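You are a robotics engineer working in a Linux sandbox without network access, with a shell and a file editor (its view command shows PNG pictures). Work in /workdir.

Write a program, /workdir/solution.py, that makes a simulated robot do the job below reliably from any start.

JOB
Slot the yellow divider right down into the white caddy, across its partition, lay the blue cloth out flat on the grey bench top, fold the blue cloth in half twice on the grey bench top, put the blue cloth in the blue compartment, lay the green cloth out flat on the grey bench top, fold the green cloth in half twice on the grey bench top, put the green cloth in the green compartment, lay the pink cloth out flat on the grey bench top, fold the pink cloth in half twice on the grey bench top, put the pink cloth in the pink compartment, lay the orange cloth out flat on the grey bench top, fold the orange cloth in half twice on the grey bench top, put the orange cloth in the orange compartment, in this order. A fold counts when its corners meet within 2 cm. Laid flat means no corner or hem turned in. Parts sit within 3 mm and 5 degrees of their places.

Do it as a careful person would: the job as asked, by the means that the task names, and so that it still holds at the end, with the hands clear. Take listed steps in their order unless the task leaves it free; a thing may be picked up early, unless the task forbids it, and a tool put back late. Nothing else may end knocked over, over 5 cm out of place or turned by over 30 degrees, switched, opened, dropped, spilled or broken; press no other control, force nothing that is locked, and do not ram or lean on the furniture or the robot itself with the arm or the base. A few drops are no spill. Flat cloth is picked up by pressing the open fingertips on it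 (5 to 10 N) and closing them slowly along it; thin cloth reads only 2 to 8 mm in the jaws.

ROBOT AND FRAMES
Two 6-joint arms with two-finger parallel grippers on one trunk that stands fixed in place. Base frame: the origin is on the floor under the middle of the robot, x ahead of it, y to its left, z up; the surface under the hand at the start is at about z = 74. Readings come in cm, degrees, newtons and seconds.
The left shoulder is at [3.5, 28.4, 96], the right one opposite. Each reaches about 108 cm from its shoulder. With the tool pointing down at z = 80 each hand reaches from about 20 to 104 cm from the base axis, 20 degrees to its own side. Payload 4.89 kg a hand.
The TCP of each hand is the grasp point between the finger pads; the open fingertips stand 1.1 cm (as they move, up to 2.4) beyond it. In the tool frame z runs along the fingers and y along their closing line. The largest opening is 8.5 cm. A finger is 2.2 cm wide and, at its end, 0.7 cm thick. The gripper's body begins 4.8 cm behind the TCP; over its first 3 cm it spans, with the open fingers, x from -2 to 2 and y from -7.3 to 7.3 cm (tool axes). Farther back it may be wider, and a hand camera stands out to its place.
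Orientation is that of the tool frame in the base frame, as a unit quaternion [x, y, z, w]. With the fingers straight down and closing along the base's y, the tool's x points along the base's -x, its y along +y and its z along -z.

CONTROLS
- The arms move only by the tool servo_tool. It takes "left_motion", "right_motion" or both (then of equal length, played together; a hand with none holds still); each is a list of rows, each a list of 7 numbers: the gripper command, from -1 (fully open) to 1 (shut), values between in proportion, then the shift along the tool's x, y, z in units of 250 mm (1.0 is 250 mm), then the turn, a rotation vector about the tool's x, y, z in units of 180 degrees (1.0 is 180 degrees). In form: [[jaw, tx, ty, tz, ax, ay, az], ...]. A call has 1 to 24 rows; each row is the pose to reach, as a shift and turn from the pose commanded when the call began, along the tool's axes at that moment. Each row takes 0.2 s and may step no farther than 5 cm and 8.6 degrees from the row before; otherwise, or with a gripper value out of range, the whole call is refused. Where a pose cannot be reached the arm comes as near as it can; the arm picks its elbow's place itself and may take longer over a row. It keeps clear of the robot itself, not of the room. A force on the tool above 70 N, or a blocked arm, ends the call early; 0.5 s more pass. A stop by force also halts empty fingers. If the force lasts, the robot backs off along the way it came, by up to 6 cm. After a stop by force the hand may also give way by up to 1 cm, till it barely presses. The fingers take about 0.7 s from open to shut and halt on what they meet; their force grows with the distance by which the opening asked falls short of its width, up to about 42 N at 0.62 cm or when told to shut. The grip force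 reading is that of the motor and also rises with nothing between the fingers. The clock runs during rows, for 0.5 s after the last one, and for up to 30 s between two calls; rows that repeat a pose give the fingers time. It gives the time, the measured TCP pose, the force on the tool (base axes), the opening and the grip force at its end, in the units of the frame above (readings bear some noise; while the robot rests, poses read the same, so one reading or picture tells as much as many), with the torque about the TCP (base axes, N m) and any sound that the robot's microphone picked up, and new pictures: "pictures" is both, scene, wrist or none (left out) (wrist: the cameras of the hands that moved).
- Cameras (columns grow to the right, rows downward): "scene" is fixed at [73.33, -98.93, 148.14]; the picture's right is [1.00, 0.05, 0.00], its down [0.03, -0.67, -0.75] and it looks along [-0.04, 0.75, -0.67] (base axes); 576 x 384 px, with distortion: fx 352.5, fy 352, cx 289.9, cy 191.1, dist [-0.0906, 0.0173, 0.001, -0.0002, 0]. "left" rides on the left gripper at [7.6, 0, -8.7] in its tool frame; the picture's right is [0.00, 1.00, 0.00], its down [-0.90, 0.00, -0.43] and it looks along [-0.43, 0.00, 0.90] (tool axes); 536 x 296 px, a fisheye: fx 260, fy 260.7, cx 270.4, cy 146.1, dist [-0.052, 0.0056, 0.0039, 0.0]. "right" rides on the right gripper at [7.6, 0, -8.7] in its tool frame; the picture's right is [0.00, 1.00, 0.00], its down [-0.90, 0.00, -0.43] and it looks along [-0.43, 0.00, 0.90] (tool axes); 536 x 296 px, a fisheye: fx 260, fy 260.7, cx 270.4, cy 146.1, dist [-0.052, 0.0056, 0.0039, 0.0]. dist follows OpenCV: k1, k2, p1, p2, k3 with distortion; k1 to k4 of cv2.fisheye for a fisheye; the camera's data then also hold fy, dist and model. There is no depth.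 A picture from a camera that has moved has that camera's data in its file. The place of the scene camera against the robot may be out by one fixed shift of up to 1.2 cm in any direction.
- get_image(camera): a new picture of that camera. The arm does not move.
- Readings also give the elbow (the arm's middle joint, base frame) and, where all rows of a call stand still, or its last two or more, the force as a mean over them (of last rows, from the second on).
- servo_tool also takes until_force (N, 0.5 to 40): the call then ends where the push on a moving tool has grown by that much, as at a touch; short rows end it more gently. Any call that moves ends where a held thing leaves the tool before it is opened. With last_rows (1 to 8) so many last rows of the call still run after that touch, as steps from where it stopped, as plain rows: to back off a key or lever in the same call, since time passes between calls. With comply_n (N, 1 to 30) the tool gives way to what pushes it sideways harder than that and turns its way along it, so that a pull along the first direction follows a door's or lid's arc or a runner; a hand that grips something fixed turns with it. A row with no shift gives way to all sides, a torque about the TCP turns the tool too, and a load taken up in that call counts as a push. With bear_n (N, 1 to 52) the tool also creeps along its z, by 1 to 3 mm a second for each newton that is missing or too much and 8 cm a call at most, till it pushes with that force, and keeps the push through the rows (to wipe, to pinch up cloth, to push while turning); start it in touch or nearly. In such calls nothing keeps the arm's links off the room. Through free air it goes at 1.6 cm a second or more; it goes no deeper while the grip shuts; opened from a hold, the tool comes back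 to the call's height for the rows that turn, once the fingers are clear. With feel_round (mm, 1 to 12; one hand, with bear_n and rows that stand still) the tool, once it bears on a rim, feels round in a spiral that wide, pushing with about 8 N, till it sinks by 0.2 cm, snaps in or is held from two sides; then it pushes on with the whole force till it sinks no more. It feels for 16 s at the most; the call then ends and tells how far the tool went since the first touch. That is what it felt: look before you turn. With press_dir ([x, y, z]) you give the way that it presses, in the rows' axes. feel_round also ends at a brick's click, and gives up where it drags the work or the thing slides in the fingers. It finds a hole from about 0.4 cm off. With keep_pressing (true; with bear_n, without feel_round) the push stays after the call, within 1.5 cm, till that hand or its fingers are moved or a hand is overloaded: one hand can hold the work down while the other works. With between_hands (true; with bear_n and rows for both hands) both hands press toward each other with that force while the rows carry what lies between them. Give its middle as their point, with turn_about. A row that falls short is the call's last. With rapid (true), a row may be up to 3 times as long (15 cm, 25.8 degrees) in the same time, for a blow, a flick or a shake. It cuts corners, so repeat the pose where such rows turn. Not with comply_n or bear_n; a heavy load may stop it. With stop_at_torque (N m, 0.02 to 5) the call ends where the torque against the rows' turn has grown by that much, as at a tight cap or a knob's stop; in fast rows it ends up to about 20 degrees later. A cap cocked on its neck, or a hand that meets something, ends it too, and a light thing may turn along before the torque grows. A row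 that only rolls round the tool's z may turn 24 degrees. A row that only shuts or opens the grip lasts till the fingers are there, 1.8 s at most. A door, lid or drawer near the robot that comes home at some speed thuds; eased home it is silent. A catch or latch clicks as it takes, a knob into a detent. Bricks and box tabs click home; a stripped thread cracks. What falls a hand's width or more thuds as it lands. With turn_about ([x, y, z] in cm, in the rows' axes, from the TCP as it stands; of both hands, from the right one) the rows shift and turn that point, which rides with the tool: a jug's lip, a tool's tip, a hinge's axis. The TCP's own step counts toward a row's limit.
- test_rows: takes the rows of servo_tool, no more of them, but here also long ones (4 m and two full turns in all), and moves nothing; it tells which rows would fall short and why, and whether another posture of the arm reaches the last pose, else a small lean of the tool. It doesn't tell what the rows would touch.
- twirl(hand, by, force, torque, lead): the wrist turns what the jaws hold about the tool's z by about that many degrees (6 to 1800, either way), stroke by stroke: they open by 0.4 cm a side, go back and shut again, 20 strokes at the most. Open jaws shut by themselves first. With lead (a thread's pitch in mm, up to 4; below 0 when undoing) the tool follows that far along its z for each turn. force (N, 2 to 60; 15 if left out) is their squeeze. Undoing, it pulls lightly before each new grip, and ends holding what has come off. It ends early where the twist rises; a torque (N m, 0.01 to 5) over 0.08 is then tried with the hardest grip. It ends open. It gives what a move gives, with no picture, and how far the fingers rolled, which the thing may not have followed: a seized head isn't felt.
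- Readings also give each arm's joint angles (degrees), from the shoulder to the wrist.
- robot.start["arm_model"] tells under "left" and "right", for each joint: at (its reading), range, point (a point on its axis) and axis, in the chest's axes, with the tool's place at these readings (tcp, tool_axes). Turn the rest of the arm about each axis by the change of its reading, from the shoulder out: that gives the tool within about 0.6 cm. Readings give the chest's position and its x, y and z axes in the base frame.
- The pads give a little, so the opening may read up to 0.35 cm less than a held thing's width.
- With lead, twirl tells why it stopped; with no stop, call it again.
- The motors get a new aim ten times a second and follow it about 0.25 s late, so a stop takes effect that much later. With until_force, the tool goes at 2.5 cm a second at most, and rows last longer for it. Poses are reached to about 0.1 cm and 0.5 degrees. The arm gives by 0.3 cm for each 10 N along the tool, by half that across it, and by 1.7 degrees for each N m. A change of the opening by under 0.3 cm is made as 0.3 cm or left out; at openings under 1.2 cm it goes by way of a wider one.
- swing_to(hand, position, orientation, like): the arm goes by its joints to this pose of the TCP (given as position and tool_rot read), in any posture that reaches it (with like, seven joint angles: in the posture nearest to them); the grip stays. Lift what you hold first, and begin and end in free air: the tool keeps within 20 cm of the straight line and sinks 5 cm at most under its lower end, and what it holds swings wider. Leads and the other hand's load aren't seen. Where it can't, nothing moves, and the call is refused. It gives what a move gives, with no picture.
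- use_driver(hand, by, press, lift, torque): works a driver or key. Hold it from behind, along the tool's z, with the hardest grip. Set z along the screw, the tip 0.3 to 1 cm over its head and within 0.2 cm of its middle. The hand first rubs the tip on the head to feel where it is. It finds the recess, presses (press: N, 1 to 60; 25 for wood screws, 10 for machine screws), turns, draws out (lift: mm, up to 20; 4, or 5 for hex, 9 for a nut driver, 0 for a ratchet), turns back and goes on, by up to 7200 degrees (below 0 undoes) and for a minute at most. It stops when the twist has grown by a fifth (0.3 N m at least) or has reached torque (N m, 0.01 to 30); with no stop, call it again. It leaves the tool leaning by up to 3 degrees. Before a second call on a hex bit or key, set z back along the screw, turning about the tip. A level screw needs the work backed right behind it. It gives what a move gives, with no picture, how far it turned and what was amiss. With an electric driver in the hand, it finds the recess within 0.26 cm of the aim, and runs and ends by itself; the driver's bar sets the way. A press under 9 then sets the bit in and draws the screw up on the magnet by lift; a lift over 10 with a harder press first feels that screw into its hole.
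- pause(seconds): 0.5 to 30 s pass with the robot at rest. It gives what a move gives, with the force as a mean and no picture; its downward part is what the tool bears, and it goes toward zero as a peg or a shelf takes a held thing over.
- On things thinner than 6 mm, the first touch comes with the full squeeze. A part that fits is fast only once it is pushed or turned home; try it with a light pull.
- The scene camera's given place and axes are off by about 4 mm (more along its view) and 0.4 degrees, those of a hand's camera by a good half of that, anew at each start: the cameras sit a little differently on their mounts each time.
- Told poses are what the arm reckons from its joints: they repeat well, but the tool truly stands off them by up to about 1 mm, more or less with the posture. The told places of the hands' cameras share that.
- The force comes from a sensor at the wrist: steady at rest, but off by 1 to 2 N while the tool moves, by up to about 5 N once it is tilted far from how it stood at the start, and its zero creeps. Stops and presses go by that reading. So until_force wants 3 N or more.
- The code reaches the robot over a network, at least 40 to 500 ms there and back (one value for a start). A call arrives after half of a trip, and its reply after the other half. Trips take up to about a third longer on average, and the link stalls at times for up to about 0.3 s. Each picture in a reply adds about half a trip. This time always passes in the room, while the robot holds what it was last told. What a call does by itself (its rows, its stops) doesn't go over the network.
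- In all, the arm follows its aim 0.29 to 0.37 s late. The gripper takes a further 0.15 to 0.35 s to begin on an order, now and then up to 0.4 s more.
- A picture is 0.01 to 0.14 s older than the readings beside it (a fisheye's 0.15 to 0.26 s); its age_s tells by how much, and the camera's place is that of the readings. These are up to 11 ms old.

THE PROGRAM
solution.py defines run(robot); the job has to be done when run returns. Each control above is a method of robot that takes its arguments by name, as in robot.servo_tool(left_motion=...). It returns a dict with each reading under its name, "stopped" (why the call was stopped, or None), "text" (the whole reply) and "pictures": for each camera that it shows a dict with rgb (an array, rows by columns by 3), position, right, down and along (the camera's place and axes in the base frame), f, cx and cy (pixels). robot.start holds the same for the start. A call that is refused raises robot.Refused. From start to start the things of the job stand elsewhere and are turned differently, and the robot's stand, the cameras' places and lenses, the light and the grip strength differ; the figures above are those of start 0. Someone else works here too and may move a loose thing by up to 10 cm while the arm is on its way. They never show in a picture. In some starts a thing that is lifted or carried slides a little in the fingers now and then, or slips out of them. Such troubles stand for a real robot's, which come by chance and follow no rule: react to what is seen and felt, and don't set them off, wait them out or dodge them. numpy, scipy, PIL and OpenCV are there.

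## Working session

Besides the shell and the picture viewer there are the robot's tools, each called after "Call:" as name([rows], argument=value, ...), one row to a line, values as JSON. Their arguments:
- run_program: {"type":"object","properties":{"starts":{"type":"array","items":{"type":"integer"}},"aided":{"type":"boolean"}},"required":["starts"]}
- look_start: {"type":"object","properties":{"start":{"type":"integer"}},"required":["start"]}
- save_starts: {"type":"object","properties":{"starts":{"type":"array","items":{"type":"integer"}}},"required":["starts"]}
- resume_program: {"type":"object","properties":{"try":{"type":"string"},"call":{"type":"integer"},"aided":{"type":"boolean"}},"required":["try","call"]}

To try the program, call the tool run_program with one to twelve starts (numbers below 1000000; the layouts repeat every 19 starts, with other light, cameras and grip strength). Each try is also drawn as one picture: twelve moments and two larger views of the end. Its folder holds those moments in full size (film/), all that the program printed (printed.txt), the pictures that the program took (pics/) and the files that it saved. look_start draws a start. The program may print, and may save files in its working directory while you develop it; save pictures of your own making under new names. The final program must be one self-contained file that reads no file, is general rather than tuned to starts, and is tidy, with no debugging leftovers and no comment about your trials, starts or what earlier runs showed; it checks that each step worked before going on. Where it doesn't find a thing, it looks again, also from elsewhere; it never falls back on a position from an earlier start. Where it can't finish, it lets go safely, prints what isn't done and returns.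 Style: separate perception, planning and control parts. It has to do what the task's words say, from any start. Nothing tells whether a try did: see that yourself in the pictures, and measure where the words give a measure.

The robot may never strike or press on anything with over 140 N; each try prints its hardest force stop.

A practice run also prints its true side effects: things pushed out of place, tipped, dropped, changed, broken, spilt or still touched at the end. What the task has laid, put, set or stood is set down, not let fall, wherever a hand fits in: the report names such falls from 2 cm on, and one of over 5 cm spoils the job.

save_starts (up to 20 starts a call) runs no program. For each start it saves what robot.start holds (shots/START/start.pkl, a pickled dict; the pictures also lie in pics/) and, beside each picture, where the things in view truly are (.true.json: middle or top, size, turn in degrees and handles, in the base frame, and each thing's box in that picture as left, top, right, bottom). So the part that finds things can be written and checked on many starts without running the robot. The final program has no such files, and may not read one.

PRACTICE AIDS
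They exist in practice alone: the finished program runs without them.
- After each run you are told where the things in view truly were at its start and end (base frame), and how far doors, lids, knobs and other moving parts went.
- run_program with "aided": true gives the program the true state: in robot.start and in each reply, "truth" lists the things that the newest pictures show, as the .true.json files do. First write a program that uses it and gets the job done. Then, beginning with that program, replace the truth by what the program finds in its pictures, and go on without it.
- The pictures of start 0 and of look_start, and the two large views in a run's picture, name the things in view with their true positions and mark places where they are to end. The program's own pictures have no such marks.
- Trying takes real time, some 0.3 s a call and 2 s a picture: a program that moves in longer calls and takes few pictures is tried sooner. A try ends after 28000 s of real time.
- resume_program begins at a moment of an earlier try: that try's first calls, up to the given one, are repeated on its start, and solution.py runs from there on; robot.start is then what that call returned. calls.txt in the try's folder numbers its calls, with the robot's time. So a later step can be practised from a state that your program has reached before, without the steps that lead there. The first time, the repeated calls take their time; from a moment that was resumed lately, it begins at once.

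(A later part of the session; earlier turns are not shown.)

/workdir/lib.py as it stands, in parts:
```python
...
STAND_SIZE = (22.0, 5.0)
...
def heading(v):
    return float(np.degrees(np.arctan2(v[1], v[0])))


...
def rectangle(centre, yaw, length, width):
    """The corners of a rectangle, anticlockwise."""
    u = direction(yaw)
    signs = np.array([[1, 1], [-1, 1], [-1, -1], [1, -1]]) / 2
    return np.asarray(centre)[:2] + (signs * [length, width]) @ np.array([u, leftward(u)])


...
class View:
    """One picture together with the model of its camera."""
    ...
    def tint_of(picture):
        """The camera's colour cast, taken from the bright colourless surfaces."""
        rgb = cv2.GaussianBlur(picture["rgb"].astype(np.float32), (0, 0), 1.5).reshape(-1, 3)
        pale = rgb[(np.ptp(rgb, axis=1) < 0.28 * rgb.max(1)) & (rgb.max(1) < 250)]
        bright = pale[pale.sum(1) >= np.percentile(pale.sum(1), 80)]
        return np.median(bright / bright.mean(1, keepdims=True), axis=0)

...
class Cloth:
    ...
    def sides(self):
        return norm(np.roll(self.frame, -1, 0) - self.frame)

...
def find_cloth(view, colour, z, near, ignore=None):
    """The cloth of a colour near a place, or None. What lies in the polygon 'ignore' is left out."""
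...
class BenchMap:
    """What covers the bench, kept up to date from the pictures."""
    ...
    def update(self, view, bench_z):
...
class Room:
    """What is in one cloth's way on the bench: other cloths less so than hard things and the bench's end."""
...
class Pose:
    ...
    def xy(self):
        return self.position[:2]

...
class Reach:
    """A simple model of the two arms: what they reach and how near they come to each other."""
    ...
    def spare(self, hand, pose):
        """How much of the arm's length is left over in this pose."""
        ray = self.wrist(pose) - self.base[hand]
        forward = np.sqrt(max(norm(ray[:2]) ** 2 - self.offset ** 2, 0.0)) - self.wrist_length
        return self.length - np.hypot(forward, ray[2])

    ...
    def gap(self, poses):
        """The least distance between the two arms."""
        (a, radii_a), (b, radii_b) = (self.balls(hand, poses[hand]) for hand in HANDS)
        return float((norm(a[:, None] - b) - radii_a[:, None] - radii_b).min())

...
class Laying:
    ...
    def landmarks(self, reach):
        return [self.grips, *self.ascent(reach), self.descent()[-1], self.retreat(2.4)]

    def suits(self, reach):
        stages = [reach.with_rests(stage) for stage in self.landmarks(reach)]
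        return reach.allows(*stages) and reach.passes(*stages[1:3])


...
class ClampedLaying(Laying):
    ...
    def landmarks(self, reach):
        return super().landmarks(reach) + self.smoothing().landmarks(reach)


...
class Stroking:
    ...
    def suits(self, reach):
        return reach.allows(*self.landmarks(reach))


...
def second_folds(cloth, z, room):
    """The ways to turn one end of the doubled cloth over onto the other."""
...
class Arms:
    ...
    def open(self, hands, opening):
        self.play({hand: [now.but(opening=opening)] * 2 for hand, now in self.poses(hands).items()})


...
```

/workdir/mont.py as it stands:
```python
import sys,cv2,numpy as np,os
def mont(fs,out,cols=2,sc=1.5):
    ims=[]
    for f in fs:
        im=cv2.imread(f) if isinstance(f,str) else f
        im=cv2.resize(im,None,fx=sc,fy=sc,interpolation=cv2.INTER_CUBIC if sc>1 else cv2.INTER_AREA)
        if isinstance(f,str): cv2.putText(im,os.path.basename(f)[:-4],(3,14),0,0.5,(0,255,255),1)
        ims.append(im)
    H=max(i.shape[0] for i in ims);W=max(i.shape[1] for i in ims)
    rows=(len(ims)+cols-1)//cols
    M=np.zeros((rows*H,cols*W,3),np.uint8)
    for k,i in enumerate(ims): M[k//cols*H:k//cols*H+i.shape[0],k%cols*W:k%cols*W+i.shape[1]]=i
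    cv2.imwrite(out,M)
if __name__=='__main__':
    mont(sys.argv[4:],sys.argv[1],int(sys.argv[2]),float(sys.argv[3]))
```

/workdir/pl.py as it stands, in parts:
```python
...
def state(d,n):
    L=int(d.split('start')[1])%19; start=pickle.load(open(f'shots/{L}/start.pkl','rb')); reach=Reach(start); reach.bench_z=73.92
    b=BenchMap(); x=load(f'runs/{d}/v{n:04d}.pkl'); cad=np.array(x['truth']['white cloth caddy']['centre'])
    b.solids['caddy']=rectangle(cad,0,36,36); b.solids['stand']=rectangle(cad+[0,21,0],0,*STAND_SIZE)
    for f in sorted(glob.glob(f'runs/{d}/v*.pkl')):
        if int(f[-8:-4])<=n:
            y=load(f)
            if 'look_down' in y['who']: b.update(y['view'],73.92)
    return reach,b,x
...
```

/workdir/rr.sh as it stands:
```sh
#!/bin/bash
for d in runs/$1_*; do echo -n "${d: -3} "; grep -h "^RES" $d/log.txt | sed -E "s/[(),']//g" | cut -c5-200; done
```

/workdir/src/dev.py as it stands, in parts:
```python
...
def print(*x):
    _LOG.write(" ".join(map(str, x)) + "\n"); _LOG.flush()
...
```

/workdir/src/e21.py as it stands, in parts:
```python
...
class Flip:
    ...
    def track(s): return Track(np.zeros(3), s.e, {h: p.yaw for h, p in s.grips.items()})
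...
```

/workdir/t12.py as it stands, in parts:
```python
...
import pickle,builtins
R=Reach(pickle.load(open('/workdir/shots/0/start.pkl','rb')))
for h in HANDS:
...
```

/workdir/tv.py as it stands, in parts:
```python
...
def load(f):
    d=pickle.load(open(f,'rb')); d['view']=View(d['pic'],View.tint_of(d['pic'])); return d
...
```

Call:
run_program(starts=[209,229,211,212,213,215,216,218,220,222,226,227], aided=true)

```text
start 209: the program ran to its end; ended at 215 s after 88 calls; force stops 0; side effects: none; picture: runs/036_start209/film.png
truly, at the start (base frame, cm): yellow divider middle [64.0, -21.0, 77.2], turned -90.0 degrees; blue cloth middle [54.8, 20.2, 75.8], its own corners [[59.8, 21.9, 74.1], [52.1, 24.3, 74.1], [45.1, 11.2, 74.3], [65.0, 14.9, 74.1]], 36% lying open; grey bench top top [70.0, -12.7, 74.0], turned -90.0 degrees; blue compartment top [55.6, -33.6, 74.4], turned -90.0 degrees; green cloth middle [74.4, 30.7, 75.7], its own corners [[78.0, 31.1, 74.1], [74.8, 24.8, 74.1], [80.7, 28.3, 77.3], [77.4, 41.4, 74.1]], 24% lying open; green compartment top [55.6, -50.4, 74.4], turned -90.0 degrees; pink cloth middle [86.8, 13.5, 75.4], its own corners [[82.6, 21.9, 74.1], [83.2, 12.2, 74.1], [92.4, 2.2, 74.1], [97.4, 11.3, 74.5]], 29% lying open; pink compartment top [72.4, -33.6, 74.4], turned -90.0 degrees; orange cloth middle [86.2, -12.5, 75.5], its own corners [[84.2, -3.5, 74.1], [90.4, -11.4, 74.1], [91.0, -22.7, 74.5], [74.4, -9.6, 74.1]], 38% lying open; orange compartment top [72.4, -50.4, 74.4], turned -90.0 degrees; white cloth caddy middle [64.0, -42.0, 76.0], turned -90.0 degrees; divider stand middle [64.0, -21.0, 75.1], turned -90.0 degrees
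truly, at the end (base frame, cm): yellow divider middle [64.0, -21.0, 77.2], turned -90.0 degrees; blue cloth middle [56.0, -33.5, 74.8], its own corners [[49.7, -38.5, 76.1], [51.5, -38.3, 74.5], [50.1, -39.5, 74.5], [50.3, -39.6, 76.2]], 26% lying open; grey bench top top [70.0, -12.7, 74.0], turned -90.0 degrees; blue compartment top [55.6, -33.6, 74.4], turned -90.0 degrees; green cloth middle [74.4, 30.7, 75.7], its own corners [[78.0, 31.1, 74.1], [74.8, 24.8, 74.1], [80.7, 28.3, 77.3], [77.4, 41.4, 74.1]], 24% lying open; green compartment top [55.6, -50.4, 74.4], turned -90.0 degrees; pink cloth middle [86.8, 13.5, 75.3], its own corners [[82.6, 21.9, 74.1], [83.2, 12.2, 74.1], [92.4, 2.2, 74.1], [97.4, 11.3, 74.5]], 29% lying open; pink compartment top [72.4, -33.6, 74.4], turned -90.0 degrees; orange cloth middle [86.2, -12.5, 75.5], its own corners [[84.2, -3.5, 74.1], [90.4, -11.4, 74.1], [91.0, -22.7, 74.5], [74.4, -9.6, 74.1]], 38% lying open; orange compartment top [72.4, -50.4, 74.4], turned -90.0 degrees; white cloth caddy middle [64.0, -42.0, 76.0], turned -90.0 degrees; divider stand middle [64.0, -21.0, 75.1], turned -90.0 degrees

start 229: the program ran to its end; ended at 127 s after 45 calls; force stops 0; side effects: none; picture: runs/036_start229/film.png
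truly, at the start (base frame, cm): yellow divider middle [64.0, -16.0, 77.2], turned -90.0 degrees; blue cloth middle [54.8, 25.2, 75.8], its own corners [[59.8, 26.9, 74.1], [52.1, 29.3, 74.1], [45.1, 16.2, 74.3], [65.0, 19.9, 74.1]], 36% lying open; grey bench top top [70.0, -7.7, 74.0], turned -90.0 degrees; blue compartment top [55.6, -28.6, 74.4], turned -90.0 degrees; green cloth middle [74.2, 36.4, 75.7], its own corners [[77.2, 35.9, 74.1], [71.4, 27.7, 76.2], [79.7, 33.1, 78.0], [76.8, 47.6, 74.1]], 25% lying open; green compartment top [55.6, -45.4, 74.4], turned -90.0 degrees; pink cloth middle [90.0, 17.8, 75.4], its own corners [[85.2, 23.8, 74.1], [84.4, 16.0, 74.1], [97.6, 8.1, 74.1], [98.3, 11.3, 74.2]], 26% lying open; pink compartment top [72.4, -28.6, 74.4], turned -90.0 degrees; orange cloth middle [86.2, -7.5, 75.5], its own corners [[84.2, 1.5, 74.1], [90.4, -6.4, 74.1], [91.0, -17.7, 74.5], [74.4, -4.6, 74.1]], 38% lying open; orange compartment top [72.4, -45.4, 74.4], turned -90.0 degrees; divider stand middle [64.0, -16.0, 75.1], turned -90.0 degrees; white cloth caddy middle [64.0, -37.0, 76.0], turned -90.0 degrees
truly, at the end (base frame, cm): yellow divider middle [64.0, -16.0, 77.2], turned -90.0 degrees; blue cloth middle [63.2, 12.2, 74.2], its own corners [[71.5, 23.9, 74.1], [49.6, 11.0, 74.9], [49.1, 11.0, 75.2], [71.2, 23.1, 75.3]], 52% lying open; grey bench top top [70.0, -7.7, 74.0], turned -90.0 degrees; blue compartment top [55.6, -28.6, 74.4], turned -90.0 degrees; green cloth middle [74.2, 36.4, 75.7], its own corners [[77.2, 35.9, 74.1], [71.4, 27.7, 76.2], [79.7, 33.1, 78.0], [76.8, 47.6, 74.1]], 25% lying open; green compartment top [55.6, -45.4, 74.4], turned -90.0 degrees; pink cloth middle [90.0, 17.8, 75.4], its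 own corners [[85.2, 23.8, 74.1], [84.4, 16.0, 74.1], [97.6, 8.1, 74.1], [98.3, 11.3, 74.2]], 26% lying open; pink compartment top [72.4, -28.6, 74.4], turned -90.0 degrees; orange cloth middle [86.2, -7.5, 75.5], its own corners [[84.2, 1.5, 74.1], [90.4, -6.4, 74.1], [91.0, -17.7, 74.5], [74.4, -4.6, 74.1]], 38% lying open; orange compartment top [72.4, -45.4, 74.4], turned -90.0 degrees; divider stand middle [64.0, -16.0, 75.1], turned -90.0 degrees

start 211: the program ran to its end; ended at 176 s after 76 calls; force stops 0; side effects: none; picture: runs/036_start211/film.png
truly, at the start (base frame, cm): yellow divider middle [59.0, -21.0, 77.2], turned -90.0 degrees; blue cloth middle [49.8, 20.2, 75.8], its own corners [[54.8, 21.9, 74.1], [47.1, 24.3, 74.1], [40.1, 11.2, 74.3], [60.0, 14.9, 74.1]], 36% lying open; grey bench top top [65.0, -12.7, 74.0], turned -90.0 degrees; blue compartment top [50.6, -33.6, 74.4], turned -90.0 degrees; green cloth middle [69.5, 30.8, 75.8], its own corners [[71.9, 30.5, 74.1], [69.9, 24.2, 74.3], [74.8, 31.1, 78.0], [73.6, 40.7, 74.1]], 22% lying open; green compartment top [50.6, -50.4, 74.4], turned -90.0 degrees; pink cloth middle [82.7, 11.2, 75.4], its own corners [[78.9, 18.0, 74.1], [79.5, 10.2, 74.1], [89.2, -0.3, 74.1], [80.2, 9.1, 75.0]], 22% lying open; pink compartment top [67.4, -33.6, 74.4], turned -90.0 degrees; orange cloth middle [81.2, -12.5, 75.5], its own corners [[79.2, -3.5, 74.1], [85.4, -11.4, 74.1], [86.0, -22.7, 74.5], [69.4, -9.6, 74.1]], 38% lying open; orange compartment top [67.4, -50.4, 74.4], turned -90.0 degrees; divider stand middle [59.0, -21.0, 75.1], turned -90.0 degrees; white cloth caddy middle [59.0, -42.0, 76.0], turned -90.0 degrees
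truly, at the end (base frame, cm): yellow divider middle [59.0, -21.0, 77.2], turned -90.0 degrees; blue cloth middle [52.2, -33.5, 74.9], its own corners [[45.2, -29.3, 76.2], [46.1, -29.3, 74.7], [45.4, -29.2, 75.0], [44.9, -29.8, 75.4]], 25% lying open; grey bench top top [65.0, -12.7, 74.0], turned -90.0 degrees; blue compartment top [50.6, -33.6, 74.4], turned -90.0 degrees; green cloth middle [69.5, 30.8, 75.8], its own corners [[71.9, 30.5, 74.1], [69.9, 24.2, 74.3], [74.8, 31.1, 78.0], [73.6, 40.7, 74.1]], 22% lying open; green compartment top [50.6, -50.4, 74.4], turned -90.0 degrees; pink cloth middle [82.7, 11.2, 75.4], its own corners [[78.9, 18.0, 74.1], [79.5, 10.2, 74.1], [89.2, -0.3, 74.1], [80.3, 9.1, 75.0]], 22% lying open; pink compartment top [67.4, -33.6, 74.4], turned -90.0 degrees; orange cloth middle [81.2, -12.5, 75.5], its own corners [[79.2, -3.5, 74.1], [85.4, -11.4, 74.1], [86.0, -22.7, 74.5], [69.4, -9.6, 74.1]], 38% lying open; orange compartment top [67.4, -50.4, 74.4], turned -90.0 degrees; divider stand middle [59.0, -21.0, 75.1], turned -90.0 degrees; white cloth caddy middle [59.0, -42.0, 76.0], turned -90.0 degrees

start 212: the program ran to its end; ended at 189 s after 77 calls; force stops 0; side effects: none; picture: runs/036_start212/film.png
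truly, at the start (base frame, cm): yellow divider middle [49.0, -21.0, 77.2], turned -90.0 degrees; blue cloth middle [39.7, 20.2, 75.8], its own corners [[44.8, 21.9, 74.1], [37.1, 24.3, 74.1], [30.1, 11.2, 74.3], [50.0, 14.9, 74.1]], 36% lying open; grey bench top top [55.0, -12.7, 74.0], turned -90.0 degrees; blue compartment top [40.6, -33.6, 74.4], turned -90.0 degrees; green cloth middle [60.5, 28.4, 75.6], its own corners [[64.4, 20.8, 74.1], [68.2, 32.6, 75.7], [51.0, 37.6, 74.1], [49.9, 19.9, 76.7]], 46% lying open; green compartment top [40.6, -50.4, 74.4], turned -90.0 degrees; pink cloth middle [67.0, 11.4, 75.5], its own corners [[63.3, 19.5, 74.1], [63.6, 12.1, 74.1], [72.3, -0.1, 74.1], [75.3, 4.7, 74.8]], 24% lying open; pink compartment top [57.4, -33.6, 74.4], turned -90.0 degrees; orange cloth middle [71.2, -12.5, 75.5], its own corners [[69.2, -3.4, 74.1], [75.4, -11.4, 74.1], [76.0, -22.7, 74.5], [59.4, -9.6, 74.1]], 38% lying open; orange compartment top [57.4, -50.4, 74.4], turned -90.0 degrees; white cloth caddy middle [49.0, -42.0, 76.0], turned -90.0 degrees; divider stand middle [49.0, -21.0, 75.1], turned -90.0 degrees
truly, at the end (base frame, cm): yellow divider middle [49.0, -21.0, 77.2], turned -90.0 degrees; blue cloth middle [40.7, -33.3, 74.8], its own corners [[45.7, -39.7, 75.9], [46.0, -38.5, 74.8], [46.6, -39.1, 75.2], [46.5, -39.1, 76.2]], 27% lying open; grey bench top top [55.0, -12.7, 74.0], turned -90.0 degrees; blue compartment top [40.6, -33.6, 74.4], turned -90.0 degrees; green cloth middle [60.5, 28.4, 75.6], its own corners [[64.4, 20.8, 74.1], [68.2, 32.6, 75.7], [51.0, 37.6, 74.1], [49.9, 19.9, 76.8]], 46% lying open; green compartment top [40.6, -50.4, 74.4], turned -90.0 degrees; pink cloth middle [67.0, 11.3,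 75.4], its own corners [[63.3, 19.5, 74.1], [63.6, 12.1, 74.1], [72.2, -0.1, 74.1], [74.9, 4.0, 74.7]], 24% lying open; pink compartment top [57.4, -33.6, 74.4], turned -90.0 degrees; orange cloth middle [71.2, -12.5, 75.5], its own corners [[69.2, -3.4, 74.1], [75.4, -11.4, 74.1], [76.0, -22.7, 74.5], [59.3, -9.9, 74.1]], 38% lying open; orange compartment top [57.4, -50.4, 74.4], turned -90.0 degrees; divider stand middle [49.0, -21.0, 75.1], turned -90.0 degrees; white cloth caddy middle [49.0, -42.0, 76.0], turned -90.0 degrees

start 213: the program ran to its end; ended at 147 s after 61 calls; force stops 0; side effects: cloth blue is still touched; picture: runs/036_start213/film.png
truly, at the start (base frame, cm): yellow divider middle [54.0, -21.0, 77.2], turned -90.0 degrees; blue cloth middle [44.7, 20.2, 75.8], its own corners [[49.8, 21.9, 74.1], [42.1, 24.3, 74.1], [35.1, 11.2, 74.3], [55.0, 14.9, 74.1]], 36% lying open; grey bench top top [60.0, -12.7, 74.0], turned -90.0 degrees; blue compartment top [45.6, -33.6, 74.4], turned -90.0 degrees; green cloth middle [64.0, 30.7, 75.8], its own corners [[67.1, 31.2, 74.1], [64.9, 24.2, 74.1], [69.5, 27.5, 77.5], [69.0, 39.3, 74.1]], 23% lying open; green compartment top [45.6, -50.4, 74.4], turned -90.0 degrees; pink cloth middle [78.2, 12.8, 75.4], its own corners [[73.9, 19.5, 74.1], [71.7, 11.4, 74.1], [84.6, 2.1, 74.1], [87.1, 7.4, 74.5]], 29% lying open; pink compartment top [62.4, -33.6, 74.4], turned -90.0 degrees; orange cloth middle [76.2, -12.5, 75.5], its own corners [[74.2, -3.4, 74.1], [80.4, -11.4, 74.1], [81.0, -22.7, 74.5], [64.4, -9.6, 74.1]], 38% lying open; orange compartment top [62.4, -50.4, 74.4], turned -90.0 degrees; white cloth caddy middle [54.0, -42.0, 76.0], turned -90.0 degrees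; divider stand middle [54.0, -21.0, 75.1], turned -90.0 degrees
truly, at the end (base frame, cm): yellow divider middle [54.0, -21.0, 77.2], turned -90.0 degrees; blue cloth middle [58.3, 9.3, 74.7], its own corners [[60.4, 17.5, 74.1], [57.6, 8.2, 74.6], [59.9, 12.9, 77.9], [60.6, 17.1, 74.3]], 26% lying open; grey bench top top [60.0, -12.7, 74.0], turned -90.0 degrees; blue compartment top [45.6, -33.6, 74.4], turned -90.0 degrees; green cloth middle [64.0, 30.7, 75.8], its own corners [[67.1, 31.2, 74.1], [64.9, 24.2, 74.1], [69.5, 27.5, 77.5], [69.0, 39.3, 74.1]], 23% lying open; green compartment top [45.6, -50.4, 74.4], turned -90.0 degrees; pink cloth middle [78.3, 12.8, 75.3], its own corners [[73.9, 19.5, 74.1], [71.7, 11.5, 74.1], [84.6, 2.1, 74.1], [87.2, 7.4, 74.5]], 29% lying open; pink compartment top [62.4, -33.6, 74.4], turned -90.0 degrees; orange cloth middle [76.2, -12.5, 75.5], its own corners [[74.2, -3.4, 74.1], [80.4, -11.4, 74.1], [81.0, -22.7, 74.5], [64.4, -9.6, 74.1]], 38% lying open; orange compartment top [62.4, -50.4, 74.4], turned -90.0 degrees; divider stand middle [54.0, -21.0, 75.1], turned -90.0 degrees

start 215: the program ran to its end; ended at 198 s after 82 calls; force stops 0; side effects: none; picture: runs/036_start215/film.png
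truly, at the start (base frame, cm): yellow divider middle [64.0, -11.0, 77.2], turned -90.0 degrees; blue cloth middle [54.8, 30.2, 75.8], its own corners [[59.8, 31.9, 74.1], [52.1, 34.3, 74.1], [45.1, 21.2, 74.3], [65.0, 24.9, 74.1]], 36% lying open; grey bench top top [70.0, -2.7, 74.0], turned -90.0 degrees; blue compartment top [55.6, -23.6, 74.4], turned -90.0 degrees; green cloth middle [74.6, 41.8, 75.8], its own corners [[77.4, 41.0, 74.1], [74.8, 34.7, 75.9], [80.1, 39.5, 77.0], [76.5, 53.4, 74.1]], 23% lying open; green compartment top [55.6, -40.4, 74.4], turned -90.0 degrees; pink cloth middle [87.3, 23.2, 75.5], its own corners [[83.5, 29.7, 74.1], [82.3, 21.4, 74.1], [92.1, 11.0, 74.1], [97.1, 23.5, 74.5]], 30% lying open; pink compartment top [72.4, -23.6, 74.4], turned -90.0 degrees; orange cloth middle [86.2, -2.5, 75.5], its own corners [[84.2, 6.5, 74.1], [90.4, -1.4, 74.1], [91.0, -12.7, 74.5], [74.4, 0.4, 74.1]], 38% lying open; orange compartment top [72.4, -40.4, 74.4], turned -90.0 degrees; divider stand middle [64.0, -11.0, 75.1], turned -90.0 degrees; white cloth caddy middle [64.0, -32.0, 76.0], turned -90.0 degrees
truly, at the end (base frame, cm): yellow divider middle [64.0, -11.0, 77.2], turned -90.0 degrees; blue cloth middle [56.6, -24.5, 74.9], its own corners [[50.5, -17.9, 76.5], [52.7, -18.9, 74.6], [52.5, -18.6, 74.8], [51.1, -18.2, 74.5]], 28% lying open; grey bench top top [70.0, -2.7, 74.0], turned -90.0 degrees; blue compartment top [55.6, -23.6, 74.4], turned -90.0 degrees; green cloth middle [74.6, 41.8, 75.8], its own corners [[77.4, 41.0, 74.1], [74.8, 34.7, 75.9], [80.1, 39.5, 77.0], [76.5, 53.4, 74.1]], 23% lying open; green compartment top [55.6, -40.4, 74.4], turned -90.0 degrees; pink cloth middle [87.3, 23.2, 75.5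], its own corners [[83.5, 29.7, 74.1], [82.3, 21.4, 74.1], [92.1, 11.0, 74.1], [97.1, 23.5, 74.5]], 30% lying open; pink compartment top [72.4, -23.6, 74.4], turned -90.0 degrees; orange cloth middle [86.2, -2.5, 75.5], its own corners [[84.2, 6.5, 74.1], [90.4, -1.4, 74.1], [91.0, -12.7, 74.5], [74.4, 0.4, 74.1]], 38% lying open; orange compartment top [72.4, -40.4, 74.4], turned -90.0 degrees; white cloth caddy middle [64.0, -32.0, 76.0], turned -90.0 degrees; divider stand middle [64.0, -11.0, 75.1], turned -90.0 degrees

start 216: the program ran to its end; ended at 111 s after 47 calls; force stops 0; side effects: none; picture: runs/036_start216/film.png
truly, at the start (base frame, cm): yellow divider middle [69.0, -21.0, 77.2], turned -90.0 degrees; blue cloth middle [59.8, 20.2, 75.8], its own corners [[64.8, 21.9, 74.1], [57.1, 24.3, 74.1], [50.1, 11.2, 74.3], [70.0, 14.9, 74.1]], 36% lying open; grey bench top top [75.0, -12.7, 74.0], turned -90.0 degrees; blue compartment top [60.6, -33.6, 74.4], turned -90.0 degrees; green cloth middle [78.9, 31.6, 75.9], its own corners [[82.5, 31.7, 74.1], [79.4, 25.6, 77.6], [84.2, 27.3, 76.5], [82.5, 41.9, 74.1]], 23% lying open; green compartment top [60.6, -50.4, 74.4], turned -90.0 degrees; pink cloth middle [89.5, 9.6, 75.3], its own corners [[85.5, 15.8, 74.3], [85.7, 7.3, 74.1], [94.9, -1.4, 74.1], [100.4, 7.4, 74.3]], 29% lying open; pink compartment top [77.4, -33.6, 74.4], turned -90.0 degrees; orange cloth middle [91.2, -12.5, 75.5], its own corners [[89.2, -3.5, 74.1], [95.4, -11.4, 74.1], [96.0, -22.7, 74.5], [79.4, -9.6, 74.1]], 38% lying open; orange compartment top [77.4, -50.4, 74.4], turned -90.0 degrees; white cloth caddy middle [69.0, -42.0, 76.0], turned -90.0 degrees; divider stand middle [69.0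, -21.0, 75.1], turned -90.0 degrees
truly, at the end (base frame, cm): yellow divider middle [69.0, -21.0, 77.2], turned -90.0 degrees; blue cloth middle [66.7, 5.7, 74.3], its own corners [[71.9, 19.0, 74.1], [53.9, 0.9, 74.7], [53.4, 0.8, 74.8], [71.3, 18.9, 74.2]], 51% lying open; grey bench top top [75.0, -12.7, 74.0], turned -90.0 degrees; blue compartment top [60.6, -33.6, 74.4], turned -90.0 degrees; green cloth middle [78.9, 31.6, 75.9], its own corners [[82.5, 31.7, 74.1], [79.4, 25.6, 77.6], [84.2, 27.3, 76.5], [82.5, 41.9, 74.1]], 23% lying open; green compartment top [60.6, -50.4, 74.4], turned -90.0 degrees; pink cloth middle [89.5, 9.6, 75.3], its own corners [[85.5, 15.8, 74.3], [85.7, 7.3, 74.1], [94.9, -1.4, 74.1], [100.4, 7.4, 74.3]], 29% lying open; pink compartment top [77.4, -33.6, 74.4], turned -90.0 degrees; orange cloth middle [91.2, -12.5, 75.5], its own corners [[89.2, -3.4, 74.1], [95.4, -11.4, 74.1], [96.0, -22.7, 74.5], [79.4, -9.6, 74.1]], 38% lying open; orange compartment top [77.4, -50.4, 74.4], turned -90.0 degrees; divider stand middle [69.0, -21.0, 75.1], turned -90.0 degrees

start 218: the program ran to its end; ended at 163 s after 70 calls; force stops 0; side effects: cloth blue is still touched; picture: runs/036_start218/film.png
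truly, at the start (base frame, cm): yellow divider middle [54.0, -16.0, 77.2], turned -90.0 degrees; blue cloth middle [44.8, 25.2, 75.8], its own corners [[49.8, 26.9, 74.1], [42.1, 29.3, 74.1], [35.1, 16.2, 74.3], [55.0, 19.9, 74.1]], 36% lying open; grey bench top top [60.0, -7.7, 74.0], turned -90.0 degrees; blue compartment top [45.6, -28.6, 74.4], turned -90.0 degrees; green cloth middle [63.8, 36.5, 75.6], its own corners [[67.5, 36.3, 74.1], [65.3, 29.6, 74.3], [69.4, 35.0, 77.9], [67.6, 46.0, 74.1]], 23% lying open; green compartment top [45.6, -45.4, 74.4], turned -90.0 degrees; pink cloth middle [76.7, 16.8, 75.6], its own corners [[73.0, 23.8, 74.1], [71.7, 15.9, 74.1], [82.7, 5.8, 74.1], [85.5, 11.7, 75.4]], 24% lying open; pink compartment top [62.4, -28.6, 74.4], turned -90.0 degrees; orange cloth middle [76.2, -7.5, 75.5], its own corners [[74.2, 1.5, 74.1], [80.4, -6.4, 74.1], [81.0, -17.7, 74.5], [64.4, -4.6, 74.1]], 38% lying open; orange compartment top [62.4, -45.4, 74.4], turned -90.0 degrees; white cloth caddy middle [54.0, -37.0, 76.0], turned -90.0 degrees; divider stand middle [54.0, -16.0, 75.1], turned -90.0 degrees
truly, at the end (base frame, cm): yellow divider middle [54.0, -16.0, 77.2], turned -90.0 degrees; blue cloth middle [47.3, 8.0, 75.1], its own corners [[43.9, 9.5, 77.3], [40.1, 10.4, 74.6], [39.7, 10.6, 74.9], [43.6, 11.4, 75.5]], 25% lying open; grey bench top top [60.0, -7.7, 74.0], turned -90.0 degrees; blue compartment top [45.6, -28.6, 74.4], turned -90.0 degrees; green cloth middle [63.8, 36.5, 75.6], its own corners [[67.5, 36.3, 74.1], [65.3, 29.6, 74.3], [69.4, 35.0, 77.9], [67.6, 46.0, 74.1]], 23% lying open; green compartment top [45.6, -45.4, 74.4], turned -90.0 degrees; pink cloth middle [76.9, 17.0, 75.4], its own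 corners [[73.0, 23.8, 74.1], [71.4, 16.2, 74.1], [82.7, 5.8, 74.1], [85.8, 11.8, 75.0]], 25% lying open; pink compartment top [62.4, -28.6, 74.4], turned -90.0 degrees; orange cloth middle [76.2, -7.5, 75.5], its own corners [[74.2, 1.5, 74.1], [80.4, -6.4, 74.1], [81.0, -17.7, 74.5], [64.4, -4.6, 74.1]], 38% lying open; orange compartment top [62.4, -45.4, 74.4], turned -90.0 degrees; divider stand middle [54.0, -16.0, 75.1], turned -90.0 degrees

start 220: the program ran to its end; ended at 179 s after 76 calls; force stops 0; side effects: none; picture: runs/036_start220/film.png
truly, at the start (base frame, cm): yellow divider middle [64.0, -26.0, 77.2], turned -90.0 degrees; blue cloth middle [54.7, 15.2, 75.8], its own corners [[59.8, 16.9, 74.1], [52.1, 19.4, 74.1], [45.1, 6.2, 74.3], [65.0, 9.9, 74.1]], 36% lying open; grey bench top top [70.0, -17.7, 74.0], turned -90.0 degrees; blue compartment top [55.6, -38.6, 74.4], turned -90.0 degrees; green cloth middle [74.5, 26.7, 75.8], its own corners [[77.3, 26.2, 74.1], [75.3, 19.3, 74.4], [79.8, 23.8, 78.0], [75.1, 38.8, 74.1]], 23% lying open; green compartment top [55.6, -55.4, 74.4], turned -90.0 degrees; pink cloth middle [85.3, 7.6, 75.2], its own corners [[81.3, 14.0, 74.1], [80.4, 6.9, 74.1], [90.2, -4.0, 74.1], [94.1, 2.7, 75.3]], 25% lying open; pink compartment top [72.4, -38.6, 74.4], turned -90.0 degrees; orange cloth middle [86.2, -17.5, 75.5], its own corners [[84.2, -8.4, 74.1], [90.4, -16.4, 74.1], [91.0, -27.7, 74.5], [74.4, -14.6, 74.1]], 38% lying open; orange compartment top [72.4, -55.4, 74.4], turned -90.0 degrees; divider stand middle [64.0, -26.0, 75.1], turned -90.0 degrees; white cloth caddy middle [64.0, -47.0, 76.0], turned -90.0 degrees
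truly, at the end (base frame, cm): yellow divider middle [64.0, -26.0, 77.2], turned -90.0 degrees; blue cloth middle [56.1, -37.5, 74.9], its own corners [[50.8, -44.2, 76.2], [52.3, -41.5, 74.5], [51.1, -43.3, 74.5], [51.3, -44.2, 75.4]], 26% lying open; grey bench top top [70.0, -17.7, 74.0], turned -90.0 degrees; blue compartment top [55.6, -38.6, 74.4], turned -90.0 degrees; green cloth middle [74.5, 26.7, 75.8], its own corners [[77.3, 26.2, 74.1], [75.3, 19.3, 74.4], [79.8, 23.8, 78.0], [75.1, 38.8, 74.1]], 23% lying open; green compartment top [55.6, -55.4, 74.4], turned -90.0 degrees; pink cloth middle [85.3, 7.6, 75.2], its own corners [[81.3, 14.0, 74.1], [80.3, 7.0, 74.1], [90.2, -4.0, 74.1], [94.1, 2.6, 75.3]], 25% lying open; pink compartment top [72.4, -38.6, 74.4], turned -90.0 degrees; orange cloth middle [86.2, -17.5, 75.5], its own corners [[84.2, -8.4, 74.1], [90.4, -16.4, 74.1], [91.0, -27.7, 74.5], [74.4, -14.6, 74.1]], 38% lying open; orange compartment top [72.4, -55.4, 74.4], turned -90.0 degrees; white cloth caddy middle [64.0, -47.0, 76.0], turned -90.0 degrees; divider stand middle [64.0, -26.0, 75.1], turned -90.0 degrees

start 222: the program ran to its end; ended at 175 s after 68 calls; force stops 0; side effects: none; picture: runs/036_start222/film.png
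truly, at the start (base frame, cm): yellow divider middle [69.0, -16.0, 77.2], turned -90.0 degrees; blue cloth middle [59.7, 25.2, 75.8], its own corners [[64.8, 26.9, 74.1], [57.1, 29.4, 74.1], [50.1, 16.2, 74.3], [70.0, 19.9, 74.1]], 36% lying open; grey bench top top [75.0, -7.7, 74.0], turned -90.0 degrees; blue compartment top [60.6, -28.6, 74.4], turned -90.0 degrees; green cloth middle [78.7, 36.3, 75.7], its own corners [[82.2, 36.0, 74.1], [80.5, 29.7, 74.4], [83.6, 34.7, 79.4], [82.6, 47.0, 74.1]], 27% lying open; green compartment top [60.6, -45.4, 74.4], turned -90.0 degrees; pink cloth middle [92.3, 18.5, 75.3], its own corners [[86.2, 22.8, 74.3], [85.2, 16.6, 74.1], [100.9, 10.0, 74.1], [101.8, 12.9, 74.2]], 27% lying open; pink compartment top [77.4, -28.6, 74.4], turned -90.0 degrees; orange cloth middle [91.2, -7.5, 75.5], its own corners [[89.2, 1.6, 74.1], [95.4, -6.4, 74.1], [96.0, -17.7, 74.5], [79.4, -4.6, 74.1]], 38% lying open; orange compartment top [77.4, -45.4, 74.4], turned -90.0 degrees; white cloth caddy middle [69.0, -37.0, 76.0], turned -90.0 degrees; divider stand middle [69.0, -16.0, 75.1], turned -90.0 degrees
truly, at the end (base frame, cm): yellow divider middle [69.0, -16.0, 77.2], turned -90.0 degrees; blue cloth middle [65.9, 8.7, 74.3], its own corners [[73.9, 20.5, 75.1], [52.6, 7.0, 75.8], [51.8, 7.4, 74.1], [73.9, 20.2, 74.3]], 51% lying open; grey bench top top [75.0, -7.7, 74.0], turned -90.0 degrees; blue compartment top [60.6, -28.6, 74.4], turned -90.0 degrees; green cloth middle [78.7, 36.3, 75.7], its own corners [[82.2, 36.0, 74.1], [80.5, 29.7, 74.4], [83.6, 34.7, 79.4], [82.6, 47.0, 74.1]], 27% lying open; green compartment top [60.6, -45.4, 74.4], turned -90.0 degrees; pink cloth middle [92.3, 18.5, 75.3], its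 own corners [[86.2, 22.8, 74.3], [85.2, 16.6, 74.1], [100.9, 10.0, 74.1], [101.8, 12.9, 74.2]], 27% lying open; pink compartment top [77.4, -28.6, 74.4], turned -90.0 degrees; orange cloth middle [91.2, -7.5, 75.5], its own corners [[89.2, 1.6, 74.1], [95.4, -6.4, 74.1], [96.0, -17.7, 74.5], [79.4, -4.6, 74.1]], 38% lying open; orange compartment top [77.4, -45.4, 74.4], turned -90.0 degrees; divider stand middle [69.0, -16.0, 75.1], turned -90.0 degrees

start 226: the program ran to its end; ended at 115 s after 47 calls; force stops 0; side effects: none; picture: runs/036_start226/film.png
truly, at the start (base frame, cm): yellow divider middle [54.0, -26.0, 77.2], turned -90.0 degrees; blue cloth middle [44.8, 15.2, 75.8], its own corners [[49.8, 16.9, 74.1], [42.1, 19.3, 74.1], [35.1, 6.2, 74.3], [55.0, 9.9, 74.1]], 36% lying open; grey bench top top [60.0, -17.7, 74.0], turned -90.0 degrees; blue compartment top [45.6, -38.6, 74.4], turned -90.0 degrees; green cloth middle [70.9, 23.4, 75.6], its own corners [[75.9, 22.5, 74.1], [68.7, 16.3, 74.1], [75.5, 20.4, 76.1], [79.1, 30.3, 74.1]], 25% lying open; green compartment top [45.6, -55.4, 74.4], turned -90.0 degrees; pink cloth middle [74.9, 4.0, 75.2], its own corners [[70.5, 10.0, 74.2], [66.8, 4.4, 74.1], [80.3, -7.6, 74.3], [82.1, -4.0, 74.2]], 28% lying open; pink compartment top [62.4, -38.6, 74.4], turned -90.0 degrees; orange cloth middle [76.2, -17.5, 75.5], its own corners [[74.2, -8.5, 74.1], [80.4, -16.4, 74.1], [81.0, -27.7, 74.5], [64.4, -14.6, 74.1]], 38% lying open; orange compartment top [62.4, -55.4, 74.4], turned -90.0 degrees; white cloth caddy middle [54.0, -47.0, 76.0], turned -90.0 degrees; divider stand middle [54.0, -26.0, 75.1], turned -90.0 degrees
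truly, at the end (base frame, cm): yellow divider middle [54.0, -26.0, 77.2], turned -90.0 degrees; blue cloth middle [50.3, 21.8, 74.3], its own corners [[55.2, 35.1, 74.1], [37.6, 16.7, 75.0], [37.4, 17.0, 75.2], [54.9, 34.5, 75.3]], 52% lying open; grey bench top top [60.0, -17.7, 74.0], turned -90.0 degrees; blue compartment top [45.6, -38.6, 74.4], turned -90.0 degrees; green cloth middle [70.9, 23.4, 75.5], its own corners [[76.3, 21.7, 74.1], [68.7, 16.3, 74.1], [75.8, 20.9, 75.8], [79.1, 30.3, 74.1]], 26% lying open; green compartment top [45.6, -55.4, 74.4], turned -90.0 degrees; pink cloth middle [74.9, 4.0, 75.1], its own corners [[70.5, 10.0, 74.2], [66.8, 4.4, 74.1], [80.3, -7.6, 74.3], [82.1, -4.0, 74.2]], 28% lying open; pink compartment top [62.4, -38.6, 74.4], turned -90.0 degrees; orange cloth middle [76.2, -17.5, 75.5], its own corners [[74.2, -8.5, 74.1], [80.4, -16.4, 74.1], [81.0, -27.7, 74.5], [64.4, -14.6, 74.1]], 38% lying open; orange compartment top [62.4, -55.4, 74.4], turned -90.0 degrees

start 227: the program ran to its end; ended at 204 s after 87 calls; force stops 0; side effects: none; picture: runs/036_start227/film.png
truly, at the start (base frame, cm): yellow divider middle [69.0, -31.0, 77.2], turned -90.0 degrees; blue cloth middle [59.8, 10.2, 75.8], its own corners [[64.8, 11.9, 74.1], [57.1, 14.4, 74.1], [50.1, 1.2, 74.3], [70.0, 4.9, 74.1]], 36% lying open; grey bench top top [75.0, -22.7, 74.0], turned -90.0 degrees; blue compartment top [60.6, -43.6, 74.4], turned -90.0 degrees; green cloth middle [78.9, 21.3, 75.7], its own corners [[82.6, 21.0, 74.1], [79.7, 14.3, 74.1], [84.7, 22.3, 79.0], [82.0, 32.5, 74.1]], 26% lying open; green compartment top [60.6, -60.4, 74.4], turned -90.0 degrees; pink cloth middle [90.8, 3.2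, 75.5], its own corners [[84.7, 9.0, 74.5], [80.3, 3.9, 74.1], [98.4, -5.8, 74.1], [101.1, 4.2, 74.3]], 35% lying open; pink compartment top [77.4, -43.6, 74.4], turned -90.0 degrees; orange cloth middle [91.2, -22.5, 75.5], its own corners [[89.2, -13.4, 74.1], [95.4, -21.4, 74.1], [96.0, -32.7, 74.5], [79.5, -19.6, 74.1]], 38% lying open; orange compartment top [77.4, -60.4, 74.4], turned -90.0 degrees; divider stand middle [69.0, -31.0, 75.1], turned -90.0 degrees; white cloth caddy middle [69.0, -52.0, 76.0], turned -90.0 degrees
truly, at the end (base frame, cm): yellow divider middle [69.0, -31.0, 77.2], turned -90.0 degrees; blue cloth middle [61.6, -45.1, 74.9], its own corners [[56.2, -38.6, 75.2], [58.1, -38.1, 75.5], [58.7, -38.4, 76.3], [57.2, -38.2, 74.8]], 26% lying open; grey bench top top [75.0, -22.7, 74.0], turned -90.0 degrees; blue compartment top [60.6, -43.6, 74.4], turned -90.0 degrees; green cloth middle [78.9, 21.3, 75.7], its own corners [[82.6, 21.0, 74.1], [79.7, 14.3, 74.1], [84.7, 22.3, 79.0], [82.0, 32.5, 74.1]], 26% lying open; green compartment top [60.6, -60.4, 74.4], turned -90.0 degrees; pink cloth middle [91.1, 3.2, 75.4], its own corners [[84.8, 9.0, 74.7], [81.6, 3.8, 74.1], [98.4, -5.8, 74.1], [101.1, 4.2, 74.3]], 33% lying open; pink compartment top [77.4, -43.6, 74.4], turned -90.0 degrees; orange cloth middle [91.2, -22.5, 75.5], its own corners [[89.2, -13.4, 74.1], [95.4, -21.4, 74.1], [96.0, -32.7, 74.5], [79.5, -19.6, 74.1]], 38% lying open; orange compartment top [77.4, -60.4, 74.4], turned -90.0 degrees; divider stand middle [69.0, -31.0, 75.1], turned -90.0 degrees; white cloth caddy middle [69.0, -52.0, 76.0], turned -90.0 degrees
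```

```bash
cd /workdir && ./rr.sh 036 | cut -c1-130
```

```text
209 b3.5 65 T40 w-136 M 0.9 1.8 [-0.9 -0.0 0.0][-0.1 -0.1 0.1] z[1.8 1.4 0.3 0.2] E-0.4 top 1.8
    d 70 M 1.3 1.5 [-1.2 0.1 0.1][0.1 -0.2 0.2] z[1.0 1.2 0.3 0.1] E-0.4 top 1.4
    D 78 0.52 [-0.2 -0.1 0.2 0.2] [2.7 3.0 0.7 0.7]
      M 1.5 2.8 [-0.2 0.8 1.1][1.2 0.6 1.0] z[3.2 3.3 1.5 0.7] 3.3
    88 M 1.8 2.5 [0.3 1.4 1.3][1.8 1.1 1.3] z[2.1 2.2 0.5 0.5] 2.2
211 b3.5 55 T40 w-151 M 0.9 1.6 [-0.5 0.4 -0.1][-0.4 -0.0 0.3] z[1.7 1.2 0.4 0.2] E-0.4 top 1.7
    C 65 0.41 [-0.1 0.0 0.1 0.1] [2.8 1.7 1.1 0.4]
      M 1.6 2.0 [1.1 1.5 0.9][-0.2 -0.6 0.0] z[2.6 1.6 1.3 0.9] 3.2
    76 M 1.3 1.7 [0.9 1.2 0.7][0.0 -0.5 0.1] z[2.2 1.4 1.0 0.7] 3.2
212 b6.1 55 T40 w-30 M 1.9 2.2 [-1.5 -0.3 0.4][0.4 -0.2 0.3] z[1.8 2.0 0.7 0.4] E-0.3 top 2.0
    d 60 M 1.5 1.7 [-0.9 0.3 0.5][0.6 -0.2 0.1] z[1.2 1.5 0.5 0.3] E0.0 top 1.7
    D 67 0.53 [-0.1 -0.1 0.2 0.3] [3.1 3.0 2.1 0.7]
      M 1.4 2.8 [0.1 0.6 0.9][1.4 0.6 0.8] z[3.3 3.5 2.5 0.9] 3.5
    77 M 1.2 1.7 [-0.2 0.5 0.6][1.2 0.6 0.6] z[1.9 2.2 1.2 0.8] 2.2
213 b3.5 55 T25 w31 M 9.5 9.5 [-7.3 -0.1 -0.1][-5.9 0.3 -0.0] z[0.9 1.6 0.3 0.1] E-0.5 top 2.0
    P 61 0.08 [-2.7 2.4 6.6 7.0] [-3.8 -0.5 -4.1 -4.3]
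215 b2.3 62 T40 w-152 M 2.2 2.2 [1.2 2.2 0.1][0.2 -0.2 0.0] z[1.6 0.1 0.2 0.1] E0.0 top 1.6
    C 72 0.43 [-0.1 0.1 0.0 0.1] [3.8 -0.1 0.7 0.3]
      M 1.9 3.8 [1.5 1.8 0.2][0.1 -0.8 0.2] z[4.2 0.5 1.5 1.2] 4.2
    82 M 2.4 3.1 [2.2 1.6 0.2][0.9 0.7 0.3] z[2.5 0.5 0.8 0.6] 2.5
216  "solution.py" line 1339 in choose     raise Trouble"the arms cannot get at it" <run_path>.Trouble: the arms cannot get at it 
218 b6.1 64 T40 w-151 M 0.6 1.8 [-0.2 0.4 0.2][-0.1 0.2 0.3] z[1.9 1.4 0.2 0.1] E-0.3 top 1.9
    P 70 0.24 [1.7 2.5 6.0 5.6] [-1.1 -2.9 -3.5 -3.8]
220 b3.5 55 T40 w-135 M 1.4 1.8 [0.9 1.4 0.4][-0.2 0.1 0.4] z[1.6 1.2 0.3 0.1] E-0.3 top 2.0
    C 66 0.48 [-0.1 0.1 0.1 0.2] [3.3 1.6 0.4 -0.1]
      M 2.7 3.6 [2.4 2.5 1.7][1.3 0.8 1.0] z[2.8 1.6 0.6 0.5] 2.8
    76 M 3.1 3.5 [2.7 2.7 1.8][1.5 1.0 1.2] z[2.2 1.4 0.5 0.5] 2.6
222  "solution.py" line 1339 in choose     raise Trouble"the arms cannot get at it" <run_path>.Trouble: the arms cannot get at it 
226  "solution.py" line 1339 in choose     raise Trouble"the arms cannot get at it" <run_path>.Trouble: the arms cannot get at it 
227 b6.1 66 T40 w139 M 3.5 3.9 [-2.7 -1.6 0.9][-0.5 -0.1 -0.4] z[2.3 1.9 0.6 0.6] E0.5 top 2.3
    C 76 0.4 [-0.0 0.1 0.2 0.1] [2.3 1.2 0.5 0.7]
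      M 2.5 2.9 [-1.5 -0.6 1.0][-0.0 -0.2 -0.5] z[3.3 2.0 1.8 1.5] 3.3
    87 M 2.5 2.7 [-1.5 -0.9 1.0][-0.1 0.1 -0.4] z[2.3 1.5 1.2 0.8] 2.9
229  "solution.py" line 1339 in choose     raise Trouble"the arms cannot get at it" <run_path>.Trouble: the arms cannot get at it 
```

```bash
cd /workdir && for s in 216 222 226 229; do tail -5 runs/036_start$s/log.txt | head -3 | cut -c1-230; grep "^PLAN" runs/036_start$s/log.txt | tail -1; done
```

```text
  #45 196s t=106.6 trial>first>fold>lay | l [79.8, 7.83, 80.71] F[-0.7, -0.7, -0.6] w2.39 g0.0 | r [64.67, -7.41, 80.76] F[-0.2, -0.1, 0.7] w2.39 g0.0
  #46 198s t=110.5 see_cloth>look_down>look_from | l [46.1, 49.86, 104.21] F[-0.76, 0.17, 0.51] w8.51 g0.0 | r [69.4, 0.98, 105.59] F[-0.21, 0.08, 1.19] w8.51 g0.1
  #47 see_cloth>look_down>look_from>look right
PLAN 37 [('l', 62.5, 12.0, -90.2, 0.0), ('r', 62.5, -9.4, 89.8, 0.0)] | 2 way-45  t20 
  #66 285s t=169.8 trial>first>fold>lay | l [79.44, 7.35, 80.66] F[-0.2, -0.2, 0.6] w2.39 g0.1 | r [60.68, -3.44, 80.65] F[0.8, 0.3, -0.2] w2.45 g0.0
  #67 287s t=174.1 see_cloth>look_down>look_from | l [46.33, 50.1, 104.16] F[-0.63, 0.51, 0.3] w8.48 g0.0 | r [68.09, 1.3, 105.65] F[-0.36, 0.68, 0.9] w8.51 g0.1
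  #68 see_cloth>look_down>look_from>look right
PLAN 58 [('l', 62.6, 12.7, -95.0, 0.0), ('r', 60.7, -9.0, 85.0, 0.0)] | 2 way-60  t20 
  #45 200s t=110.2 trial>first>fold>lay | l [64.56, 22.56, 79.87] F[0.9, -0.5, -0.7] w2.41 g0.1 | r [49.46, 7.35, 79.92] F[-0.5, -0.8, -0.3] w2.44 g0.0
  #46 205s t=113.9 see_cloth>look_down>look_from | l [46.1, 50.04, 103.97] F[-0.04, -0.21, -0.27] w8.51 g0.1 | r [55.14, 17.05, 105.62] F[-0.45, -0.42, 0.51] w8.51 g0.1
  #47 see_cloth>look_down>look_from>look right
PLAN 37 [('l', 47.8, 26.0, -87.0, 0.0), ('r', 48.9, 4.6, 93.0, 0.0)] | 2 way-45  t35 
  #43 see_cloth>look_down>look_from>look right
  #44 219s t=125.9 see_cloth>look_down>look_from | r [65.73, 7.43, 110.67] F[-0.72, -0.47, -1.13] w8.53 g0.0
  #45 see_cloth>look_down>look_from>look right
PLAN 33 [('l', 59.1, 19.5, -92.0, 0.0), ('r', 58.4, -1.9, 88.0, 0.0)] | 2 way-60  t35 
```

```bash
cd /workdir && cat > rp.py <<'E'
import pickle,glob,sys
from lib import *
from mont import mont
def replay(d,upto=10**9):
    fs=[f for f in sorted(glob.glob(f'runs/{d}/v*.pkl')) if int(f[-8:-4])<=upto]; b=BenchMap(); tint={}
    c=np.array(pickle.load(open(fs[0],'rb'))['truth']['white cloth caddy']['centre'])
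    b.solids['caddy']=rectangle(c,0,36,36); b.solids['stand']=rectangle(c+[0,21,0],0,*STAND_SIZE)
    for f in fs:
        x=pickle.load(open(f,'rb')); v=View(x['pic'],tint.setdefault(x['cam'],View.tint_of(x['pic'])))
        if 'look_down' in x['who']: b.update(v,74)
    R=Reach(pickle.load(open('shots/0/start.pkl','rb')))
    return b,v,x['truth'],R
def mapim(r,*polys):
    im=np.dstack([np.uint8(255-80*r.hindrance)]*3); im=cv2.resize(im,None,fx=3,fy=3,interpolation=0)
    for p in polys: cv2.polylines(im,[np.int32(((p-r.bench.xy[0,0])/0.5*3+1)[:,::-1])],True,(0,0,255))
    return np.ascontiguousarray(im[150:660,270:780][::-1,::-1])
E
cat > t15.py <<'E'
from rp import *
T=[]
for s in (216,222,226,229):
    b,v,t,R=replay(f'036_start{s}'); r=Room(b,'blue'); c=find_cloth(v,'blue',74.4,t['blue cloth']['centre'],b.solids['caddy'])
    P=second_folds(c,74,r); print(s,c.sides.round(1),len(P),sorted({round(heading(p.track.way)) for p in P}),sum(p.suits(R) for p in P))
    p=[p for p in P if p.tilt==10 and p.track.splay==12]
    if p: print([[ (round(R.spare(*i))) for i in st.items()]+[round(R.gap(st),1)] for st in p[0].landmarks(R)])
    T.append(mapim(r,c.frame))
mont(T,'v/a.png',4,0.7)
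E
python3 t15.py
```

```text
216 [25.3 12.7 25.5 12.5] 30 [-135, 45] 0
[[26, 0, 4.4], [28, 6, 4.6], [29, 10, 4.6], [34, 28, 4.8], [33, 29, 4.7], [31, 17, 4.8], [33, 18, 4.8], [33, 23, 4.6]]
222 [25.8 12.6 25.8 12.9] 30 [-150, 30] 0
[[40, 30, 4.5], [36, 23, 4.8], [33, 17, 4.8], [23, 0, 5.0], [21, -1, 4.9], [29, 10, 5.0], [30, 11, 5.0], [26, 5, 4.8]]
226 [24.8 12.4 25.5 12.7] 30 [-137, 46] 0
[[57, 31, 4.4], [55, 24, 4.6], [52, 19, 4.6], [45, 1, 4.8], [44, 0, 4.7], [50, 11, 4.8], [52, 12, 4.8], [49, 6, 4.6]]
229 [25.8 12.6 25.8 12.9] 30 [-150, 30] 0
[[44, 30, 4.6], [40, 23, 4.8], [37, 18, 4.8], [26, 1, 4.9], [25, -1, 4.9], [32, 10, 5.0], [34, 11, 5.0], [30, 6, 4.8]]
```

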